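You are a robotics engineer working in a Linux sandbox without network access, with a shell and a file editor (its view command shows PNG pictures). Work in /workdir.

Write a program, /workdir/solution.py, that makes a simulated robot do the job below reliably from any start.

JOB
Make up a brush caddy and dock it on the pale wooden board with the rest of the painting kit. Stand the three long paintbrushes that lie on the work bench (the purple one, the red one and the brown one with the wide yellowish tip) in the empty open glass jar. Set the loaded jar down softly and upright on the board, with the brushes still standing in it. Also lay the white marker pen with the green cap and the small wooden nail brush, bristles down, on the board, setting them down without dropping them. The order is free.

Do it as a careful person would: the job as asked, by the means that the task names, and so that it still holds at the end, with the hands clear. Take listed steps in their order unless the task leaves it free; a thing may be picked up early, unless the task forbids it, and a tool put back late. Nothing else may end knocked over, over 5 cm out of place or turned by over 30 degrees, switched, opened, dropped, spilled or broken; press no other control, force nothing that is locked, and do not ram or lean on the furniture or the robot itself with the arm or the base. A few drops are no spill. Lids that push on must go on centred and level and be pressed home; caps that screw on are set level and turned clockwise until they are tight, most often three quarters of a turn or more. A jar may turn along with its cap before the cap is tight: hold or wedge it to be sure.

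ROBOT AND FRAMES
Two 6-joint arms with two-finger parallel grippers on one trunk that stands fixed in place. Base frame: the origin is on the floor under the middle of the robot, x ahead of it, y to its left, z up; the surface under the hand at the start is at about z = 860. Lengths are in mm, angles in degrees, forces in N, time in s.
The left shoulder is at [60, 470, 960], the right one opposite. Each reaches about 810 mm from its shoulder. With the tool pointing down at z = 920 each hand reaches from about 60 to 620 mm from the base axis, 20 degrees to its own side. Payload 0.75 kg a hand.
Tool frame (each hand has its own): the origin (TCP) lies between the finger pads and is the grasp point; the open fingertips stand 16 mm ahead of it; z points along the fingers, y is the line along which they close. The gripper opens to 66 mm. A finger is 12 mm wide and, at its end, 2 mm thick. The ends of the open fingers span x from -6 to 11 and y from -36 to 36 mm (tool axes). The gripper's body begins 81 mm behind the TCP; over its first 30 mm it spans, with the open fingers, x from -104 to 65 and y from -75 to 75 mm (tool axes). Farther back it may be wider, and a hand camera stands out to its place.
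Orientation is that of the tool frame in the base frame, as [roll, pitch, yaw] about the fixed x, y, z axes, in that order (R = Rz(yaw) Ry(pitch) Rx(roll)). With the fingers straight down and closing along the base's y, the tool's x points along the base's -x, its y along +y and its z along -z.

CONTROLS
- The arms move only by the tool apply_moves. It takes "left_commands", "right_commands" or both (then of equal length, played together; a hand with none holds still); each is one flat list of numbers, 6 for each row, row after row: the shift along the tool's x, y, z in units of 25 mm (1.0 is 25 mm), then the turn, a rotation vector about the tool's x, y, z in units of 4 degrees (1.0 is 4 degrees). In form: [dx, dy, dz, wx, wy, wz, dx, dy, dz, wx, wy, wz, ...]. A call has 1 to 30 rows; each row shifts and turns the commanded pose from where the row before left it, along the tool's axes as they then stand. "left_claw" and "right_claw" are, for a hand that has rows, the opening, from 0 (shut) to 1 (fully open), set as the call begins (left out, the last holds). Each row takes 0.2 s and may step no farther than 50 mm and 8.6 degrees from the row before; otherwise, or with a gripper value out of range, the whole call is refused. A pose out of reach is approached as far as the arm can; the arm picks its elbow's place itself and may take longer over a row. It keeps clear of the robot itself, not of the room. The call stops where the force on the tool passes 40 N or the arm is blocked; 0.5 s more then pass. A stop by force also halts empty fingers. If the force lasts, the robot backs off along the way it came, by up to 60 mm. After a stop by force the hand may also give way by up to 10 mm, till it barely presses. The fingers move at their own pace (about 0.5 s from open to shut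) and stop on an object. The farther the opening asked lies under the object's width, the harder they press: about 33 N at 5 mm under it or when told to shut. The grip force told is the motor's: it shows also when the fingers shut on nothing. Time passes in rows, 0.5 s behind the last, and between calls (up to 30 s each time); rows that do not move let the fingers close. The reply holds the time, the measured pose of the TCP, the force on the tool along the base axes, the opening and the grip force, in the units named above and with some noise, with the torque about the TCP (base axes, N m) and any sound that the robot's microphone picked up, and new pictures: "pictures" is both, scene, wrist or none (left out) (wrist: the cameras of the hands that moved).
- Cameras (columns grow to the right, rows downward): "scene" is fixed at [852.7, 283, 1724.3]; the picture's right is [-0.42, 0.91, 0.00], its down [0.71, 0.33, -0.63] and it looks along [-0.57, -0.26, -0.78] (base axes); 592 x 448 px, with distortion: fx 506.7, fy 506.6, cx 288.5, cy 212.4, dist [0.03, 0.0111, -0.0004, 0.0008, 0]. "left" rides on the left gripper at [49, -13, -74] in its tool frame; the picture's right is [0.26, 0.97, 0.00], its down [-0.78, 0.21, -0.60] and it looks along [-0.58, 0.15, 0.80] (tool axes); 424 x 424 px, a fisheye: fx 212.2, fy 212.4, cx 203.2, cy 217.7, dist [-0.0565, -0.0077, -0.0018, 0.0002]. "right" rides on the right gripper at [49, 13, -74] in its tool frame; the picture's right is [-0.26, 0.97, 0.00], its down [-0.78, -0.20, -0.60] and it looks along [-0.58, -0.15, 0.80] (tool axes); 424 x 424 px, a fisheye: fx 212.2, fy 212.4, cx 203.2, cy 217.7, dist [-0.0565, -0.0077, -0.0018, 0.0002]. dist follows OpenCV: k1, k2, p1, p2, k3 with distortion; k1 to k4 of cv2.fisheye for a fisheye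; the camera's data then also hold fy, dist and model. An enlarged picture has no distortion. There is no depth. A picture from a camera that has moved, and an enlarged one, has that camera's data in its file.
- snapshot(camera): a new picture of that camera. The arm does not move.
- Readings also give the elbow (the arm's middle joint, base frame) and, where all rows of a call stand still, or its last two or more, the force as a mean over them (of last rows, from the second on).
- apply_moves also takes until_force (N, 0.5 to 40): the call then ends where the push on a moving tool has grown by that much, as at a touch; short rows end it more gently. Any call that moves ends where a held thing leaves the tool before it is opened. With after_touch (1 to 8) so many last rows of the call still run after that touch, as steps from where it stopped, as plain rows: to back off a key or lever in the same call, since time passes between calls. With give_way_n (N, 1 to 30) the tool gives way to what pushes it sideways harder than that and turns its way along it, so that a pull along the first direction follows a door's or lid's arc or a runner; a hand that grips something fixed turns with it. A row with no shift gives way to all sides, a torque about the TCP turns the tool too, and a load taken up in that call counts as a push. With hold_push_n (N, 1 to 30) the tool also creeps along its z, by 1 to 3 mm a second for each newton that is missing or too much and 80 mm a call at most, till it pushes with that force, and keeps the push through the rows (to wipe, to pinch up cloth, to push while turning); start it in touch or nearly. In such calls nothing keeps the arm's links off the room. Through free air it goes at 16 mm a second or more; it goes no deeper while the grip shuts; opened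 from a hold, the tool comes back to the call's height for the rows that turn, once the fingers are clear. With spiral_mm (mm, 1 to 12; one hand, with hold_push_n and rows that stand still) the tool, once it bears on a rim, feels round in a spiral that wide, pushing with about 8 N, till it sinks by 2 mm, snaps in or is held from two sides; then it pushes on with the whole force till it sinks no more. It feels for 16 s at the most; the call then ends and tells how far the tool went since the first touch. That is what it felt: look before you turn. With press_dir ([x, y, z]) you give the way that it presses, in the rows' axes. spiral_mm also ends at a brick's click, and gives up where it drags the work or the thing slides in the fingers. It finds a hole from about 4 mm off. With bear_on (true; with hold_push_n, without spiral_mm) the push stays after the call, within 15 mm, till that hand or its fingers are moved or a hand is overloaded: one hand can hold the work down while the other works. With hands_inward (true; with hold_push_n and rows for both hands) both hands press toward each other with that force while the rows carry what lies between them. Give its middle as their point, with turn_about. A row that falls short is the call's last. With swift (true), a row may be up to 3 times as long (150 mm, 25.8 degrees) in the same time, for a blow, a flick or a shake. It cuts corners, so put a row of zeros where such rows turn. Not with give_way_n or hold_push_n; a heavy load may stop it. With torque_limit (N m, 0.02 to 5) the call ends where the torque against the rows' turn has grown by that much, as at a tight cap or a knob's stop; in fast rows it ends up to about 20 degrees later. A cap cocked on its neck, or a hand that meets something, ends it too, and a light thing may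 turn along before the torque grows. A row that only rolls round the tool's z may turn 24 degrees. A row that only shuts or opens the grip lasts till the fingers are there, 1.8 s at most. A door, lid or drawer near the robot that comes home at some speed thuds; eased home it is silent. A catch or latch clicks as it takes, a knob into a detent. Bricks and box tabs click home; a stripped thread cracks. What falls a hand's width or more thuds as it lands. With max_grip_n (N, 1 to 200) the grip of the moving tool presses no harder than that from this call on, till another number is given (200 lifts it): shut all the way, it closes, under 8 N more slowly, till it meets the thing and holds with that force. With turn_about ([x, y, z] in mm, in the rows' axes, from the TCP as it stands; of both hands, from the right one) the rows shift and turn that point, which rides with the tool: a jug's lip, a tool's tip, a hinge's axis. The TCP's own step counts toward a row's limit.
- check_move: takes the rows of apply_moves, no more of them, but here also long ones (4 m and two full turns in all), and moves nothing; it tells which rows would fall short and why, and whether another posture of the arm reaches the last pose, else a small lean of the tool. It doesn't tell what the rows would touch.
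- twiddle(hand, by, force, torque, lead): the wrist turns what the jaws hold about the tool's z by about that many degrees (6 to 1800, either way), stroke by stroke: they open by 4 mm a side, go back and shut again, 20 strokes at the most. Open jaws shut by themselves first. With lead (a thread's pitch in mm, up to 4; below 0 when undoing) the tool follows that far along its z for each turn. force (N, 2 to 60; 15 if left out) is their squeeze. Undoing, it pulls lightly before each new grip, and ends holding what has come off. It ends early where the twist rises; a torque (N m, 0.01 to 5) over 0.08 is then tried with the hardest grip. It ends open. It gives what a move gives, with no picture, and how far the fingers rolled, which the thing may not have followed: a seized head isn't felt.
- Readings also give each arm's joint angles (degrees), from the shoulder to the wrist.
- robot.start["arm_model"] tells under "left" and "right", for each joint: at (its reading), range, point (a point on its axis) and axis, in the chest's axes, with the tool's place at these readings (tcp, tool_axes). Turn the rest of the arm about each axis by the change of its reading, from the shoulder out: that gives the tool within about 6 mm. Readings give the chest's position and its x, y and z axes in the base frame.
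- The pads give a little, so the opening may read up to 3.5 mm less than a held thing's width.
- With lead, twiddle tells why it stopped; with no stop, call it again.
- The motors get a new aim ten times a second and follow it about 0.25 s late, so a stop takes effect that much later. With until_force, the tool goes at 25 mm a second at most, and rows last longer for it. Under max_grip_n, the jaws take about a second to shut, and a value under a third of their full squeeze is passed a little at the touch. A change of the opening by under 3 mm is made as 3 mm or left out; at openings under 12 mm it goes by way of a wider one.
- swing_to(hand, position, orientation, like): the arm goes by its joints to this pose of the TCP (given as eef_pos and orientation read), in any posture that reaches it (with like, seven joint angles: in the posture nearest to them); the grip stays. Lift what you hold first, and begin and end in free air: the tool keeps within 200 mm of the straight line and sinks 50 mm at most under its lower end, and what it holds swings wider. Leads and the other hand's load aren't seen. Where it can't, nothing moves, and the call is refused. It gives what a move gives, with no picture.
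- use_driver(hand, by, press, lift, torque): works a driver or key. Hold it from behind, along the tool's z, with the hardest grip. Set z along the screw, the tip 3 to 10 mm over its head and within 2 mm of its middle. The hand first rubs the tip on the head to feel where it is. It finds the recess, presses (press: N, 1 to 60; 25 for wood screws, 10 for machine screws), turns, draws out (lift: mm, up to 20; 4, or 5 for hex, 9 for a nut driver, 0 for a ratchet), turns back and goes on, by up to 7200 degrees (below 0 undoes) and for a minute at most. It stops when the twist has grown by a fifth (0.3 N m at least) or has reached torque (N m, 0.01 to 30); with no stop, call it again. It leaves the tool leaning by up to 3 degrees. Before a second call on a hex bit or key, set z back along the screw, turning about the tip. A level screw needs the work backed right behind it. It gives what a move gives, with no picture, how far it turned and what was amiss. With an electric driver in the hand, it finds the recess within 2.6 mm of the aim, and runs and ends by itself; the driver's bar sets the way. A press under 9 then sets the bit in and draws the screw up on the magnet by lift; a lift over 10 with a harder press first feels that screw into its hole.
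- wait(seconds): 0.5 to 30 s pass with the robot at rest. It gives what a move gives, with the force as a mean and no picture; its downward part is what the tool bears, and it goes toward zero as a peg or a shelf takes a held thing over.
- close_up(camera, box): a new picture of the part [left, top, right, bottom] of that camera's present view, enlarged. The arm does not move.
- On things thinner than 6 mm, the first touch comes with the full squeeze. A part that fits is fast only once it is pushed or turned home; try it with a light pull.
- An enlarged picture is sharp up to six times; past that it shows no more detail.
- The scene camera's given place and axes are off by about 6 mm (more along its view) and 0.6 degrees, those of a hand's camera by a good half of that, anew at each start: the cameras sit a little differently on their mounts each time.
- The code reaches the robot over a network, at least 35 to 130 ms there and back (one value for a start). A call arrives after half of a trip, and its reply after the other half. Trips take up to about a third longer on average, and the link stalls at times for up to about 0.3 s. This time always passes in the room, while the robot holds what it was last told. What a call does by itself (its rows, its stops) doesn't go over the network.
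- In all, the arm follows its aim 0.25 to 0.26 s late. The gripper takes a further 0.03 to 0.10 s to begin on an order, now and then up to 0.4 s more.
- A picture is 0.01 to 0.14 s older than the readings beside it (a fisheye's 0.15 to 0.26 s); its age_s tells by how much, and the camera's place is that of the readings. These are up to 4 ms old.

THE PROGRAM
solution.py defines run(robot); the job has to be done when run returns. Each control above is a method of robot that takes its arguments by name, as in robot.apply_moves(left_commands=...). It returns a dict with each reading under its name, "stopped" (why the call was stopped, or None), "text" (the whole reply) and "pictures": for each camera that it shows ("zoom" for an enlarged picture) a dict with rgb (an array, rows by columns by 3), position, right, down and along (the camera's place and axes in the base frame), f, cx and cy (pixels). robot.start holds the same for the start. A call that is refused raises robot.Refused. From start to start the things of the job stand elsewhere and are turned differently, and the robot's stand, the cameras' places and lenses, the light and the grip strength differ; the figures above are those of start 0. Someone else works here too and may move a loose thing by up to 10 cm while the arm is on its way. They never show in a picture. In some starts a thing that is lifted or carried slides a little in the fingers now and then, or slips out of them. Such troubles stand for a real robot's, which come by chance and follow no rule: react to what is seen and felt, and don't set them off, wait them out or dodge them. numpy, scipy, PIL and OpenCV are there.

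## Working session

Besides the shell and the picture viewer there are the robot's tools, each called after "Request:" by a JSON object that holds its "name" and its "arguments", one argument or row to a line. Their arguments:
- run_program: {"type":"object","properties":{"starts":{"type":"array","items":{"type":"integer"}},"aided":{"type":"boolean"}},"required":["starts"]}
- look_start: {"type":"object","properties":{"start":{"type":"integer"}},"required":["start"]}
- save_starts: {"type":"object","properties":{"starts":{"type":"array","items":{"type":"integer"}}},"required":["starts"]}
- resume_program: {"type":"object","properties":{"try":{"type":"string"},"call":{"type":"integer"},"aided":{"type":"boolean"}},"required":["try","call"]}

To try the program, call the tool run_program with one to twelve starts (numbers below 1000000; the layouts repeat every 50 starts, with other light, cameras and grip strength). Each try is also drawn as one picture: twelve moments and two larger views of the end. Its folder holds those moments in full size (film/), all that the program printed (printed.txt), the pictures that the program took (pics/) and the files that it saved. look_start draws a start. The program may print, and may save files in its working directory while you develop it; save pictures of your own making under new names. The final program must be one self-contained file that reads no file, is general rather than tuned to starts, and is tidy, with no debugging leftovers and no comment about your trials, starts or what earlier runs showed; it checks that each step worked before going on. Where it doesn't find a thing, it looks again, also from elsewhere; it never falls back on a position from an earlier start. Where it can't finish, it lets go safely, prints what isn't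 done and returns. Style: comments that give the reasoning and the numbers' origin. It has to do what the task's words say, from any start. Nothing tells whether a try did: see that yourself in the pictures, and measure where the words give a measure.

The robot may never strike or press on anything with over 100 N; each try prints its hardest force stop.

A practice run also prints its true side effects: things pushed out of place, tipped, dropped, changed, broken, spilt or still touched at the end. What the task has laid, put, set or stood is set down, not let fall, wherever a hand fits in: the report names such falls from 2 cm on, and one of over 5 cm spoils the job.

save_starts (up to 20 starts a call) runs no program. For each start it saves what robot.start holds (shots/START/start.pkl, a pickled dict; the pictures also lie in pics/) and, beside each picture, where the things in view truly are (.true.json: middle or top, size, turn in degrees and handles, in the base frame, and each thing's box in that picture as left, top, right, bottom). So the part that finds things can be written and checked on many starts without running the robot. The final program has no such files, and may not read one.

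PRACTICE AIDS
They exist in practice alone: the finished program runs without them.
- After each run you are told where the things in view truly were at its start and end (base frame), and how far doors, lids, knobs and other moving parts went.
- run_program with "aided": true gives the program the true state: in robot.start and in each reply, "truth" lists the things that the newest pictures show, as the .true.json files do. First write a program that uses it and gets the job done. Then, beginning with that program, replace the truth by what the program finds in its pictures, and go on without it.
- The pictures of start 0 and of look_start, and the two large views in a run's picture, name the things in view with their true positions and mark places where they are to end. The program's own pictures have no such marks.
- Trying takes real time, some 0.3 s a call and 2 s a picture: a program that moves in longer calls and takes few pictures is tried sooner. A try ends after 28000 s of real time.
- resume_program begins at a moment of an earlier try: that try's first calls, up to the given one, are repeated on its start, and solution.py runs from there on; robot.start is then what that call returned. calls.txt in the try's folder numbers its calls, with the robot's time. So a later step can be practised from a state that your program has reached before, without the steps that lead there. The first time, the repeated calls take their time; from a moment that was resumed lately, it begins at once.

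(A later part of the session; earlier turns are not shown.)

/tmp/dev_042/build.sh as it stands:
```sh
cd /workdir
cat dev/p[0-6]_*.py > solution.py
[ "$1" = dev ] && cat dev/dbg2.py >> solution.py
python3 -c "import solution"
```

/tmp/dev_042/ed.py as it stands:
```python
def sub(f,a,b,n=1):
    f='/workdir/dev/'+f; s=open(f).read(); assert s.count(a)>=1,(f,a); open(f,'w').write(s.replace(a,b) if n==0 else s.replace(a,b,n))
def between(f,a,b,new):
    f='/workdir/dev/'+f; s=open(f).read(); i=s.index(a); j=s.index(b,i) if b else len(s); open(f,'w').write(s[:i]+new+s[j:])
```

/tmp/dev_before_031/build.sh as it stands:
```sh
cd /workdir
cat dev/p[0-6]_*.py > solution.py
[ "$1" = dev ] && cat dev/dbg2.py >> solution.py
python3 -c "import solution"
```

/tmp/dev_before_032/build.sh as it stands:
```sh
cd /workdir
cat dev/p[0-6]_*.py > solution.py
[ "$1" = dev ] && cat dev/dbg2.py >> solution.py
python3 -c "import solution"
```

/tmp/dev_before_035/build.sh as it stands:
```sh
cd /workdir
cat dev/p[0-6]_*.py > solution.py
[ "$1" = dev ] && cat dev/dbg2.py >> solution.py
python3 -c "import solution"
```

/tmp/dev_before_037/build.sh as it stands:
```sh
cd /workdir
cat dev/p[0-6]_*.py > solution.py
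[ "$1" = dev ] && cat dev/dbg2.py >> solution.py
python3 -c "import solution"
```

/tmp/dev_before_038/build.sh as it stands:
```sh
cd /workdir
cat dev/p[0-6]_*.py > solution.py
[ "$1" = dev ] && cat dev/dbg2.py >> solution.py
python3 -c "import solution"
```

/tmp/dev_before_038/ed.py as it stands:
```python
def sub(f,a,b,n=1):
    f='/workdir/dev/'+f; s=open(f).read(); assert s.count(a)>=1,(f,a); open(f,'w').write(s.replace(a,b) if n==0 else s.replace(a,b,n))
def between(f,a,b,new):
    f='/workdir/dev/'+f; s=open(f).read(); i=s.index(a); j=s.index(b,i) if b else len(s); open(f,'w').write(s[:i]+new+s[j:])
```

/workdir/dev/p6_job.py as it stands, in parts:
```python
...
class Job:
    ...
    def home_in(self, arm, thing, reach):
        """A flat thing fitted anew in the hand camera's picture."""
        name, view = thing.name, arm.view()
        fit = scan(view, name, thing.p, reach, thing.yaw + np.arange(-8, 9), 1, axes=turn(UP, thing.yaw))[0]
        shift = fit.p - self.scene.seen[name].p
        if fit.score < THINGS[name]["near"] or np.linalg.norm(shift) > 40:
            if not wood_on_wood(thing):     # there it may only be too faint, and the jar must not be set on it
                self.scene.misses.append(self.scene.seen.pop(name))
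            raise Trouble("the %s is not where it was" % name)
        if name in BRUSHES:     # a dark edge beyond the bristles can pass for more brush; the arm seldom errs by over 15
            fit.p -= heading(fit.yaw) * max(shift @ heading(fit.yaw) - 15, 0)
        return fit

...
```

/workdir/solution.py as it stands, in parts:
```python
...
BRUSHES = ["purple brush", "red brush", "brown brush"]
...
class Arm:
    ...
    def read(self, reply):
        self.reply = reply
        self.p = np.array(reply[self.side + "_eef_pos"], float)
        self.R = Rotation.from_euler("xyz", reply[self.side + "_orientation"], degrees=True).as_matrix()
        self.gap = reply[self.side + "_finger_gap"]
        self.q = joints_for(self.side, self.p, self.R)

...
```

```bash
cd /workdir; python - <<'E'
exec(open('dev/ed.py').read())
sub('p6_job.py','''        if name in BRUSHES:     # a dark edge beyond the bristles can pass for more brush; the arm seldom errs by over 15
            fit.p -=''','''        if name in BRUSHES:
            # A dark edge beyond the bristles can pass for more brush. Lengthwise the arm seldom errs by over 15 mm.
            fit.p -=''')
E
sh dev/build.sh; awk 'length>120{print FILENAME": "FNR": "length}' solution.py; cp solution.py /tmp/solution_052.py; sh dev/build.sh dev; ls runs | sed 's/.*start//' | sort -n | uniq | tr '\n' ' '
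```

```text
0 1 2 3 4 5 6 7 8 9 10 11 12 13 14 15 16 17 18 19 20 21 22 23 24 25 26 27 28 29 30 31 32 33 34 35 36 37 38 39 40 41 42 43 44 45 46 47 48 49 57 63 66 72 86 101 107 126 150 151 153 155 158 181 182 200 213 224 235 252 256 267 278 289 301 312 323 334 355 356 366 377 388 405 416 427 438 459 460 470 481 502 505 507 509 513 517 520 526 530 533 539 552 559 561 567 580 589 603 614 625 636 658 663 669 671 682 702 713 724 735 756 764 768 777 789 801 812 823 834 855 866 878 887 900 903 904 905 908 909 910 911 914 915 918 919 920 921 922 925 926 929 930 931 932 933 936 938 967 1068 1169 1270 
```

Request:
{"name": "run_program", "arguments": {
  "starts": [1048,1040,1013,1033,1006,1004,1036,1042,1047,1021,1027,1019],
  "aided": true
}}

```text
start 1048: the program ran to its end; ended at 343 s after 191 calls; force stops 0; side effects: none; picture: runs/052_start1048/film.png
truly, at the start (base frame, mm): purple flat brush middle [440.0, 220.0, 865.0], turned -90.0 degrees; open empty jar middle [459.0, 59.0, 903.0], turned 23.0 degrees; red flat brush middle [374.0, 261.0, 865.0], turned -89.0 degrees; wide bristle brush middle [446.0, -305.0, 865.0], turned 72.0 degrees; birch painting panel middle [331.0, -9.0, 869.0], turned -94.0 degrees; marker pen middle [274.0, 311.0, 869.0], turned 98.0 degrees; nail brush middle [338.0, -294.0, 877.0], turned -98.0 degrees; red pigment jar middle [632.0, -133.0, 917.0], turned -90.0 degrees; red-stained jar lid middle [597.0, -37.0, 865.0], turned 90.0 degrees
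truly, at the end (base frame, mm): purple flat brush middle [364.0, 43.0, 978.0], turned -4.0 degrees; open empty jar middle [350.0, 35.0, 921.0], turned 23.0 degrees; red flat brush middle [370.0, 39.0, 967.0], turned 4.0 degrees; wide bristle brush middle [371.0, 28.0, 973.0], turned 15.0 degrees; birch painting panel middle [329.0, -8.0, 869.0], turned -94.0 degrees; marker pen middle [287.0, -6.0, 887.0], turned 85.0 degrees; nail brush middle [344.0, -50.0, 895.0], turned 124.0 degrees; pestle middle [357.0, 729.0, 954.0], turned -34.0 degrees; weighing dish middle [400.0, 540.0, 875.0], turned -90.0 degrees; mortar middle [386.0, 710.0, 905.0], turned -60.0 degrees; recipe card middle [330.0, -780.0, 860.0], its own corners [[288.0, -719.0, 860.0], [297.0, -846.0, 860.0], [372.0, -841.0, 860.0], [363.0, -714.0, 860.0]], 100% lying open; porcelain muller middle [535.0, 560.0, 911.0], turned -90.0 degrees
truly, parts that move: right hot plate heat dial turns from 210 (shut) to 0 (open) degrees: 210 at the start, 210 to 210 on the way, 210 at the end
OK calls 192 cpu 52 inset [12, 5, 12] apart [13, 18, 11] | ~20 marker pen [ 13 -48   0]; 21 the marker is not where it was; 60 regrip 35; 66 regrip 35

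start 1040: the program ran to its end; ended at 313 s after 195 calls; force stops 0; side effects: none; picture: runs/052_start1040/film.png
truly, at the start (base frame, mm): purple flat brush middle [452.0, 196.0, 865.0], turned -84.0 degrees; open empty jar middle [500.0, -12.0, 903.0], turned -33.0 degrees; red flat brush middle [377.0, 343.0, 865.0], turned 74.0 degrees; wide bristle brush middle [492.0, -323.0, 865.0], turned -83.0 degrees; birch painting panel middle [317.0, 10.0, 869.0], turned 172.0 degrees; marker pen middle [285.0, 277.0, 869.0], turned -104.0 degrees; nail brush middle [303.0, -336.0, 877.0], turned 125.0 degrees; red-stained jar lid middle [597.0, -37.0, 865.0], turned 90.0 degrees; red pigment jar middle [632.0, -133.0, 917.0], turned -90.0 degrees; navy jar lid middle [634.0, 81.0, 865.0], turned -90.0 degrees
truly, at the end (base frame, mm): purple flat brush middle [373.0, -17.0, 977.0], turned -5.0 degrees; open empty jar middle [358.0, -19.0, 921.0], turned -35.0 degrees; red flat brush middle [378.0, -12.0, 968.0], turned -8.0 degrees; wide bristle brush middle [378.0, -26.0, 970.0], turned -7.0 degrees; birch painting panel middle [317.0, 11.0, 869.0], turned 172.0 degrees; marker pen middle [323.0, 58.0, 887.0], turned 173.0 degrees; nail brush middle [279.0, 3.0, 895.0], turned -151.0 degrees; weighing dish middle [400.0, 540.0, 875.0], turned -90.0 degrees; recipe card middle [330.0, -780.0, 860.0], its own corners [[288.0, -719.0, 860.0], [297.0, -846.0, 860.0], [372.0, -841.0, 860.0], [363.0, -714.0, 860.0]], 100% lying open; batch stamp middle [480.0, -720.0, 899.0], turned -90.0 degrees; porcelain muller middle [535.0, 560.0, 911.0], turned -90.0 degrees
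OK calls 196 cpu 46 inset [7, 9, 7] apart [14, 30, 12] | 54 regrip 35; 60 regrip 35

start 1013: the program ran to its end; ended at 392 s after 224 calls; force stops 0; side effects: none; picture: runs/052_start1013/film.png
truly, at the start (base frame, mm): purple flat brush middle [590.0, 203.0, 865.0], turned 5.0 degrees; open empty jar middle [552.0, 59.0, 903.0], turned -39.0 degrees; red flat brush middle [425.0, 397.0, 865.0], turned 155.0 degrees; wide bristle brush middle [495.0, -194.0, 865.0], turned -74.0 degrees; birch painting panel middle [421.0, 34.0, 869.0], turned 94.0 degrees; marker pen middle [308.0, 286.0, 869.0], turned 88.0 degrees; nail brush middle [384.0, -244.0, 877.0], turned 23.0 degrees
truly, at the end (base frame, mm): purple flat brush middle [470.0, -10.0, 974.0], turned -23.0 degrees; open empty jar middle [446.0, -8.0, 921.0], turned -59.0 degrees; red flat brush middle [465.0, -18.0, 967.0], turned -29.0 degrees; wide bristle brush middle [460.0, -26.0, 971.0], turned -29.0 degrees; birch painting panel middle [421.0, 34.0, 869.0], turned 94.0 degrees; marker pen middle [378.0, 37.0, 887.0], turned 90.0 degrees; nail brush middle [438.0, 74.0, 895.0], turned 51.0 degrees; recipe card middle [380.0, -730.0, 860.0], its own corners [[338.0, -669.0, 860.0], [347.0, -796.0, 860.0], [422.0, -791.0, 860.0], [413.0, -664.0, 860.0]], 100% lying open; weighing dish middle [450.0, 590.0, 875.0], turned -90.0 degrees; batch stamp middle [530.0, -670.0, 899.0], turned -90.0 degrees
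truly, parts that move: right hot plate heat dial turns from 210 (shut) to 0 (open) degrees: 210 at the start, 210 to 210 on the way, 210 at the end
OK calls 225 cpu 69 inset [8, 4, 9] apart [12, 26, 12] | ~76 nail brush [22 84  0]; 77 the nail brush is not where it was; 161 regrip 36; 166 regrip 36; 183 regrip 35

start 1033: the program ran to its end; ended at 343 s after 211 calls; force stops 0; side effects: none; picture: runs/052_start1033/film.png
truly, at the start (base frame, mm): purple flat brush middle [475.0, 176.0, 865.0], turned 4.0 degrees; open empty jar middle [490.0, 59.0, 903.0], turned -28.0 degrees; red flat brush middle [391.0, 366.0, 865.0], turned -18.0 degrees; wide bristle brush middle [392.0, -194.0, 865.0], turned 5.0 degrees; birch painting panel middle [317.0, 7.0, 869.0], turned 83.0 degrees; marker pen middle [355.0, 254.0, 869.0], turned -19.0 degrees; nail brush middle [367.0, -327.0, 877.0], turned 44.0 degrees; red pigment jar middle [632.0, -83.0, 917.0], turned -90.0 degrees; red-stained jar lid middle [597.0, 13.0, 865.0], turned 90.0 degrees; pigment spoon middle [600.0, 275.0, 867.0], turned 5.0 degrees; navy jar lid middle [634.0, 131.0, 865.0], turned -90.0 degrees; lilac tissue middle [599.0, -203.0, 860.0], its own corners [[577.0, -126.0, 860.0], [526.0, -234.0, 860.0], [621.0, -279.0, 860.0], [672.0, -171.0, 860.0]], 100% lying open; white tissue middle [597.0, -224.0, 861.0], its own corners [[568.0, -150.0, 861.0], [527.0, -262.0, 860.0], [625.0, -298.0, 860.0], [666.0, -186.0, 862.0]], 100% lying open; pencil middle [621.0, -142.0, 863.0], turned 157.0 degrees
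truly, at the end (base frame, mm): purple flat brush middle [357.0, 50.0, 977.0], turned 5.0 degrees; open empty jar middle [343.0, 49.0, 921.0], turned -31.0 degrees; red flat brush middle [363.0, 54.0, 967.0], turned 2.0 degrees; wide bristle brush middle [363.0, 43.0, 971.0], turned 4.0 degrees; birch painting panel middle [320.0, 6.0, 869.0], turned 83.0 degrees; marker pen middle [279.0, 17.0, 887.0], turned 83.0 degrees; nail brush middle [331.0, -38.0, 895.0], turned 121.0 degrees; weighing dish middle [400.0, 590.0, 875.0], turned -90.0 degrees; recipe card middle [330.0, -730.0, 860.0], its own corners [[288.0, -669.0, 860.0], [297.0, -796.0, 860.0], [372.0, -791.0, 860.0], [363.0, -664.0, 860.0]], 100% lying open; mortar middle [386.0, 760.0, 905.0], turned -60.0 degrees; batch stamp middle [480.0, -670.0, 899.0], turned -90.0 degrees; porcelain muller middle [535.0, 610.0, 911.0], turned -90.0 degrees; ink pad middle [380.0, -900.0, 868.0], turned -90.0 degrees
OK calls 212 cpu 50 inset [13, 4, 11] apart [10, 16, 15] | 62 regrip 35; 67 regrip 35

start 1006: the program ran to its end; ended at 328 s after 197 calls; force stops 0; side effects: none; picture: runs/052_start1006/film.png
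truly, at the start (base frame, mm): purple flat brush middle [428.0, 353.0, 865.0], turned 95.0 degrees; open empty jar middle [447.0, 108.0, 903.0], turned -108.0 degrees; red flat brush middle [350.0, 270.0, 865.0], turned -90.0 degrees; wide bristle brush middle [466.0, -112.0, 865.0], turned -63.0 degrees; birch painting panel middle [298.0, 34.0, 869.0], turned -80.0 degrees; marker pen middle [302.0, 226.0, 869.0], turned -100.0 degrees; nail brush middle [326.0, -177.0, 877.0], turned -24.0 degrees; batch stamp middle [480.0, -670.0, 899.0], turned -90.0 degrees; recipe card middle [330.0, -730.0, 860.0], its own corners [[288.0, -669.0, 860.0], [297.0, -796.0, 860.0], [372.0, -791.0, 860.0], [363.0, -664.0, 860.0]], 100% lying open; pigment spoon middle [600.0, 275.0, 867.0], turned 5.0 degrees; navy jar lid middle [634.0, 131.0, 865.0], turned -90.0 degrees
truly, at the end (base frame, mm): purple flat brush middle [337.0, 78.0, 973.0], turned -4.0 degrees; open empty jar middle [314.0, 78.0, 921.0], turned -116.0 degrees; red flat brush middle [332.0, 88.0, 968.0], turned 1.0 degrees; wide bristle brush middle [333.0, 67.0, 973.0], turned 6.0 degrees; birch painting panel middle [298.0, 34.0, 869.0], turned -80.0 degrees; marker pen middle [248.0, 22.0, 887.0], turned 101.0 degrees; nail brush middle [314.0, 1.0, 895.0], turned 142.0 degrees; weighing dish middle [400.0, 590.0, 875.0], turned -90.0 degrees; recipe card middle [330.0, -730.0, 860.0], its own corners [[288.0, -669.0, 860.0], [297.0, -796.0, 860.0], [372.0, -791.0, 860.0], [363.0, -664.0, 860.0]], 100% lying open; pestle middle [357.0, 779.0, 954.0], turned -34.0 degrees; mortar middle [386.0, 760.0, 905.0], turned -60.0 degrees; batch stamp middle [480.0, -670.0, 899.0], turned -90.0 degrees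; porcelain muller middle [535.0, 610.0, 911.0], turned -90.0 degrees; ink pad middle [380.0, -900.0, 868.0], turned -90.0 degrees
OK calls 198 cpu 46 inset [3, 12, 8] apart [11, 30, 11] | 58 regrip 35; 63 regrip 35; 120 tip at [-6. 15.  7.]; 177 regrip 54

start 1004: the program ran to its end; ended at 376 s after 207 calls; force stops 0; side effects: none; picture: runs/052_start1004/film.png
truly, at the start (base frame, mm): purple flat brush middle [426.0, 198.0, 865.0], turned -104.0 degrees; open empty jar middle [496.0, 39.0, 903.0], turned 179.0 degrees; red flat brush middle [350.0, 220.0, 865.0], turned -90.0 degrees; wide bristle brush middle [336.0, -213.0, 865.0], turned -172.0 degrees; birch painting panel middle [340.0, -10.0, 869.0], turned -90.0 degrees; marker pen middle [313.0, 236.0, 869.0], turned -93.0 degrees; nail brush middle [289.0, -352.0, 877.0], turned -58.0 degrees; red-stained jar lid middle [597.0, -37.0, 865.0], turned 90.0 degrees; red pigment jar middle [632.0, -133.0, 917.0], turned -90.0 degrees
truly, at the end (base frame, mm): purple flat brush middle [382.0, 29.0, 973.0], turned -19.0 degrees; open empty jar middle [360.0, 36.0, 921.0], turned 178.0 degrees; red flat brush middle [381.0, 40.0, 968.0], turned -12.0 degrees; wide bristle brush middle [376.0, 21.0, 973.0], turned -7.0 degrees; birch painting panel middle [339.0, -9.0, 869.0], turned -90.0 degrees; marker pen middle [292.0, -10.0, 888.0], turned 82.0 degrees; nail brush middle [358.0, -48.0, 895.0], turned 129.0 degrees; recipe card middle [330.0, -780.0, 860.0], its own corners [[288.0, -719.0, 860.0], [297.0, -846.0, 860.0], [372.0, -841.0, 860.0], [363.0, -714.0, 860.0]], 100% lying open; batch stamp middle [480.0, -720.0, 899.0], turned -90.0 degrees; porcelain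 muller middle [535.0, 560.0, 911.0], turned -90.0 degrees
OK calls 208 cpu 59 inset [0, 7, 10] apart [19, 18, 12] | 31 regrip 35; 36 regrip 35; 67 tip at [ 2. -2. 22.]; ~76 wide brist [ 29 -65   0]; 76 the brown brush is not where it was

start 1036: the program ran to its end; ended at 359 s after 215 calls; force stops 0; side effects: none; picture: runs/052_start1036/film.png
truly, at the start (base frame, mm): purple flat brush middle [472.0, 332.0, 865.0], turned 69.0 degrees; open empty jar middle [524.0, 123.0, 903.0], turned -38.0 degrees; red flat brush middle [302.0, 365.0, 865.0], turned -88.0 degrees; wide bristle brush middle [402.0, -156.0, 865.0], turned 13.0 degrees; birch painting panel middle [369.0, 53.0, 869.0], turned -102.0 degrees; marker pen middle [361.0, 247.0, 869.0], turned 90.0 degrees; nail brush middle [346.0, -248.0, 877.0], turned -27.0 degrees; recipe card middle [380.0, -730.0, 860.0], its own corners [[338.0, -669.0, 860.0], [347.0, -796.0, 860.0], [422.0, -791.0, 860.0], [413.0, -664.0, 860.0]], 100% lying open; batch stamp middle [530.0, -670.0, 899.0], turned -90.0 degrees
truly, at the end (base frame, mm): purple flat brush middle [421.0, 92.0, 972.0], turned -10.0 degrees; open empty jar middle [397.0, 95.0, 921.0], turned -37.0 degrees; red flat brush middle [417.0, 103.0, 968.0], turned -2.0 degrees; wide bristle brush middle [416.0, 82.0, 971.0], turned -7.0 degrees; birch painting panel middle [368.0, 53.0, 869.0], turned -102.0 degrees; marker pen middle [325.0, 68.0, 887.0], turned 76.0 degrees; nail brush middle [384.0, 4.0, 895.0], turned 115.0 degrees; recipe card middle [380.0, -730.0, 860.0], its own corners [[338.0, -669.0, 860.0], [347.0, -796.0, 860.0], [422.0, -791.0, 860.0], [413.0, -664.0, 860.0]], 100% lying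 open; weighing dish middle [450.0, 590.0, 875.0], turned -90.0 degrees; pestle middle [407.0, 779.0, 954.0], turned -34.0 degrees; mortar middle [436.0, 760.0, 905.0], turned -60.0 degrees; batch stamp middle [530.0, -670.0, 899.0], turned -90.0 degrees
truly, parts that move: right hot plate heat dial turns from 210 (shut) to 0 (open) degrees: 210 at the start, 210 to 210 on the way, 210 at the end
OK calls 216 cpu 56 inset [8, 1, 9] apart [24, 21, 15] | 51 regrip 35; 56 regrip 35; 103 regrip 8

start 1042: the program ran to its end; ended at 338 s after 206 calls; force stops 0; side effects: none; picture: runs/052_start1042/film.png
truly, at the start (base frame, mm): purple flat brush middle [394.0, 106.0, 865.0], turned -85.0 degrees; open empty jar middle [468.0, 93.0, 903.0], turned 64.0 degrees; red flat brush middle [300.0, 300.0, 865.0], turned 75.0 degrees; wide bristle brush middle [388.0, -318.0, 865.0], turned 78.0 degrees; birch painting panel middle [244.0, -53.0, 869.0], turned -91.0 degrees; marker pen middle [231.0, 245.0, 869.0], turned -79.0 degrees; nail brush middle [273.0, -216.0, 877.0], turned 88.0 degrees; pigment spoon middle [550.0, 225.0, 867.0], turned 5.0 degrees; red-stained jar lid middle [547.0, -37.0, 865.0], turned 90.0 degrees; red pigment jar middle [582.0, -133.0, 917.0], turned -90.0 degrees; navy jar lid middle [584.0, 81.0, 865.0], turned -90.0 degrees; violet pigment jar middle [620.0, -58.0, 917.0], turned -90.0 degrees; granite grinding slab middle [565.0, 385.0, 870.0], turned -87.0 degrees; pencil middle [571.0, -192.0, 863.0], turned 157.0 degrees; lilac tissue middle [549.0, -253.0, 860.0], its own corners [[527.0, -176.0, 860.0], [476.0, -284.0, 860.0], [571.0, -329.0, 860.0], [622.0, -221.0, 860.0]], 100% lying open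; white tissue middle [547.0, -274.0, 861.0], its own corners [[518.0, -200.0, 861.0], [477.0, -312.0, 860.0], [575.0, -348.0, 860.0], [616.0, -236.0, 862.0]], 100% lying open
truly, at the end (base frame, mm): purple flat brush middle [282.0, 5.0, 974.0], turned 4.0 degrees; open empty jar middle [261.0, -7.0, 921.0], turned 63.0 degrees; red flat brush middle [281.0, -6.0, 967.0], turned -3.0 degrees; wide bristle brush middle [281.0, -16.0, 971.0], turned -4.0 degrees; birch painting panel middle [247.0, -54.0, 869.0], turned -91.0 degrees; marker pen middle [198.0, -52.0, 887.0], turned -93.0 degrees; nail brush middle [263.0, -95.0, 895.0], turned -49.0 degrees; weighing dish middle [350.0, 540.0, 875.0], turned -90.0 degrees; recipe card middle [280.0, -780.0, 860.0], its own corners [[238.0, -719.0, 860.0], [247.0, -846.0, 860.0], [322.0, -841.0, 860.0], [313.0, -714.0, 860.0]], 100% lying open; porcelain muller middle [485.0, 560.0, 911.0], turned -90.0 degrees
OK calls 207 cpu 45 inset [4, 6, 9] apart [17, 18, 14] | 61 regrip 35; 66 regrip 35

start 1047: the program ran to its end; ended at 347 s after 203 calls; force stops 0; side effects: none; picture: runs/052_start1047/film.png
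truly, at the start (base frame, mm): purple flat brush middle [415.0, 228.0, 865.0], turned 38.0 degrees; open empty jar middle [465.0, 16.0, 903.0], turned -161.0 degrees; red flat brush middle [300.0, 382.0, 865.0], turned -34.0 degrees; wide bristle brush middle [385.0, -246.0, 865.0], turned -11.0 degrees; birch painting panel middle [340.0, 40.0, 869.0], turned -90.0 degrees; marker pen middle [272.0, 219.0, 869.0], turned -111.0 degrees; nail brush middle [320.0, -140.0, 877.0], turned -115.0 degrees; red pigment jar middle [632.0, -83.0, 917.0], turned -90.0 degrees; red-stained jar lid middle [597.0, 13.0, 865.0], turned 90.0 degrees; lilac tissue middle [599.0, -203.0, 860.0], its own corners [[577.0, -126.0, 860.0], [526.0, -234.0, 860.0], [621.0, -279.0, 860.0], [672.0, -171.0, 860.0]], 100% lying open; white tissue middle [597.0, -224.0, 861.0], its own corners [[568.0, -150.0, 861.0], [527.0, -262.0, 860.0], [625.0, -298.0, 860.0], [666.0, -186.0, 862.0]], 100% lying open; pencil middle [621.0, -142.0, 863.0], turned 157.0 degrees
truly, at the end (base frame, mm): purple flat brush middle [385.0, -7.0, 973.0], turned 0.0 degrees; open empty jar middle [361.0, -8.0, 921.0], turned -162.0 degrees; red flat brush middle [380.0, 3.0, 968.0], turned 8.0 degrees; wide bristle brush middle [381.0, -19.0, 971.0], turned -8.0 degrees; birch painting panel middle [340.0, 40.0, 869.0], turned -90.0 degrees; marker pen middle [300.0, 41.0, 887.0], turned 95.0 degrees; nail brush middle [357.0, 84.0, 895.0], turned -128.0 degrees; weighing dish middle [400.0, 590.0, 875.0], turned -90.0 degrees; recipe card middle [330.0, -730.0, 860.0], its own corners [[288.0, -669.0, 860.0], [297.0, -796.0, 860.0], [372.0, -791.0, 860.0], [363.0, -664.0, 860.0]], 100% lying open; batch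 stamp middle [480.0, -670.0, 899.0], turned -90.0 degrees; porcelain muller middle [535.0, 610.0, 911.0], turned -90.0 degrees; ink pad middle [380.0, -900.0, 868.0], turned -90.0 degrees
OK calls 204 cpu 56 inset [10, 2, 8] apart [12, 15, 17] | ~48 nail brush [68 -4  0]; 48 the nail brush is not where it was; ~49 nail brush [21  0  0]; 105 tip at [-9. 12. 11.]; 160 regrip 35

start 1021: the program ran to its end; ended at 315 s after 191 calls; force stops 0; side effects: none; picture: runs/052_start1021/film.png
truly, at the start (base frame, mm): purple flat brush middle [440.0, 220.0, 865.0], turned -90.0 degrees; open empty jar middle [467.0, -24.0, 903.0], turned -92.0 degrees; red flat brush middle [320.0, 314.0, 865.0], turned 17.0 degrees; wide bristle brush middle [491.0, -353.0, 865.0], turned 104.0 degrees; birch painting panel middle [314.0, -16.0, 869.0], turned 87.0 degrees; marker pen middle [320.0, 127.0, 869.0], turned 20.0 degrees; nail brush middle [346.0, -343.0, 877.0], turned 29.0 degrees; red pigment jar middle [632.0, -133.0, 917.0], turned -90.0 degrees; red-stained jar lid middle [597.0, -37.0, 865.0], turned 90.0 degrees; navy jar lid middle [634.0, 81.0, 865.0], turned -90.0 degrees
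truly, at the end (base frame, mm): purple flat brush middle [361.0, 41.0, 975.0], turned -5.0 degrees; open empty jar middle [339.0, 33.0, 921.0], turned -90.0 degrees; red flat brush middle [347.0, 53.0, 972.0], turned 20.0 degrees; wide bristle brush middle [360.0, 31.0, 970.0], turned -7.0 degrees; birch painting panel middle [315.0, -16.0, 869.0], turned 87.0 degrees; marker pen middle [269.0, -15.0, 887.0], turned 89.0 degrees; nail brush middle [329.0, -51.0, 895.0], turned 126.0 degrees; weighing dish middle [400.0, 540.0, 875.0], turned -90.0 degrees; mortar middle [386.0, 710.0, 905.0], turned -60.0 degrees; recipe card middle [330.0, -780.0, 860.0], its own corners [[288.0, -719.0, 860.0], [297.0, -846.0, 860.0], [372.0, -841.0, 860.0], [363.0, -714.0, 860.0]], 100% lying open; batch stamp middle [480.0, -720.0, 899.0], turned -90.0 degrees; porcelain muller middle [535.0, 560.0, 911.0], turned -90.0 degrees
OK calls 192 cpu 48 inset [7, 10, 6] apart [13, 26, 13] | 52 regrip 35; 58 regrip 35; ~125 red flat b [49 33  0]; 125 the red brush is not where it was

start 1027: the program ran to its end; ended at 326 s after 184 calls; force stops 0; side effects: none; picture: runs/052_start1027/film.png
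truly, at the start (base frame, mm): purple flat brush middle [440.0, 170.0, 865.0], turned -90.0 degrees; open empty jar middle [547.0, 68.0, 903.0], turned 178.0 degrees; red flat brush middle [349.0, 207.0, 865.0], turned 70.0 degrees; wide bristle brush middle [446.0, -286.0, 865.0], turned 94.0 degrees; birch painting panel middle [368.0, -49.0, 869.0], turned -161.0 degrees; marker pen middle [277.0, 135.0, 869.0], turned 88.0 degrees; nail brush middle [304.0, -202.0, 877.0], turned 177.0 degrees; red-stained jar lid middle [597.0, -87.0, 865.0], turned 90.0 degrees; red pigment jar middle [632.0, -183.0, 917.0], turned -90.0 degrees; pigment spoon middle [600.0, 175.0, 867.0], turned 5.0 degrees
truly, at the end (base frame, mm): purple flat brush middle [439.0, -54.0, 974.0], turned -21.0 degrees; open empty jar middle [415.0, -53.0, 921.0], turned 153.0 degrees; red flat brush middle [433.0, -63.0, 966.0], turned -29.0 degrees; wide bristle brush middle [423.0, -44.0, 975.0], turned 24.0 degrees; birch painting panel middle [368.0, -49.0, 869.0], turned -161.0 degrees; marker pen middle [347.0, -4.0, 887.0], turned -157.0 degrees; nail brush middle [333.0, -78.0, 895.0], turned 63.0 degrees; pestle middle [357.0, 679.0, 954.0], turned -34.0 degrees; mortar middle [386.0, 660.0, 905.0], turned -60.0 degrees; weighing dish middle [400.0, 490.0, 875.0], turned -90.0 degrees; recipe card middle [330.0, -830.0, 860.0], its own corners [[288.0, -769.0, 860.0], [297.0, -896.0, 860.0], [372.0, -891.0, 860.0], [363.0, -764.0, 860.0]], 100% lying open; porcelain muller middle [535.0, 510.0, 911.0], turned -90.0 degrees; batch stamp middle [480.0, -770.0, 899.0], turned -90.0 degrees
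truly, parts that move: right hot plate heat dial turns from 210 (shut) to 0 (open) degrees: 210 at the start, 210 to 210 on the way, 210 at the end
OK calls 185 cpu 48 inset [2, 5, 12] apart [14, 29, 14] | 56 regrip 35; 61 regrip 35; 119 tip at [-6. 11.  6.]

start 1019: the program ran to its end; ended at 331 s after 200 calls; force stops 0; side effects: none; picture: runs/052_start1019/film.png
truly, at the start (base frame, mm): purple flat brush middle [385.0, 185.0, 865.0], turned 121.0 degrees; open empty jar middle [452.0, -59.0, 903.0], turned -167.0 degrees; red flat brush middle [298.0, 207.0, 865.0], turned 93.0 degrees; wide bristle brush middle [416.0, -301.0, 865.0], turned 77.0 degrees; birch painting panel middle [256.0, -48.0, 869.0], turned -73.0 degrees; marker pen middle [229.0, 199.0, 869.0], turned 109.0 degrees; nail brush middle [307.0, -359.0, 877.0], turned -167.0 degrees; red-stained jar lid middle [547.0, -87.0, 865.0], turned 90.0 degrees; red pigment jar middle [582.0, -183.0, 917.0], turned -90.0 degrees; violet pigment jar middle [620.0, -108.0, 917.0], turned -90.0 degrees; pigment spoon middle [550.0, 175.0, 867.0], turned 5.0 degrees; pencil middle [571.0, -242.0, 863.0], turned 157.0 degrees; lilac tissue middle [549.0, -303.0, 860.0], its own corners [[527.0, -226.0, 860.0], [476.0, -334.0, 860.0], [571.0, -379.0, 860.0], [622.0, -271.0, 860.0]], 100% lying open; white tissue middle [547.0, -324.0, 861.0], its own corners [[518.0, -250.0, 861.0], [477.0, -362.0, 860.0], [575.0, -398.0, 860.0], [616.0, -286.0, 862.0]], 100% lying open; navy jar lid middle [584.0, 31.0, 865.0], turned -90.0 degrees
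truly, at the end (base frame, mm): purple flat brush middle [309.0, -93.0, 973.0], turned -16.0 degrees; open empty jar middle [286.0, -89.0, 921.0], turned -168.0 degrees; red flat brush middle [306.0, -82.0, 969.0], turned -9.0 degrees; wide bristle brush middle [302.0, -103.0, 970.0], turned -24.0 degrees; birch painting panel middle [259.0, -46.0, 869.0], turned -73.0 degrees; marker pen middle [219.0, -57.0, 887.0], turned 113.0 degrees; nail brush middle [264.0, -6.0, 895.0], turned -117.0 degrees; mortar middle [336.0, 660.0, 905.0], turned -60.0 degrees; weighing dish middle [350.0, 490.0, 875.0], turned -90.0 degrees; recipe card middle [280.0, -830.0, 860.0], its own corners [[238.0, -769.0, 860.0], [247.0, -896.0, 860.0], [322.0, -891.0, 860.0], [313.0, -764.0, 860.0]], 100% lying open; batch stamp middle [430.0, -770.0, 899.0], turned -90.0 degrees
truly, parts that move: right hot plate heat dial turns from 210 (shut) to 0 (open) degrees: 210 at the start, 210 to 210 on the way, 210 at the end
OK calls 201 cpu 46 inset [7, 7, 7] apart [9, 7, 13] | 64 regrip 35; 69 regrip 35; 183 regrip 54
```

```bash
cd /workdir; sh dev/build.sh; cmp solution.py /tmp/solution_052.py && echo clean; wc -l solution.py; grep -n "pickle\|open(\|truth\|DEV" solution.py; python -m pyflakes solution.py 2>&1 | head
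```

```text
clean
1685 solution.py
python3.13: No module named pyflakes
```

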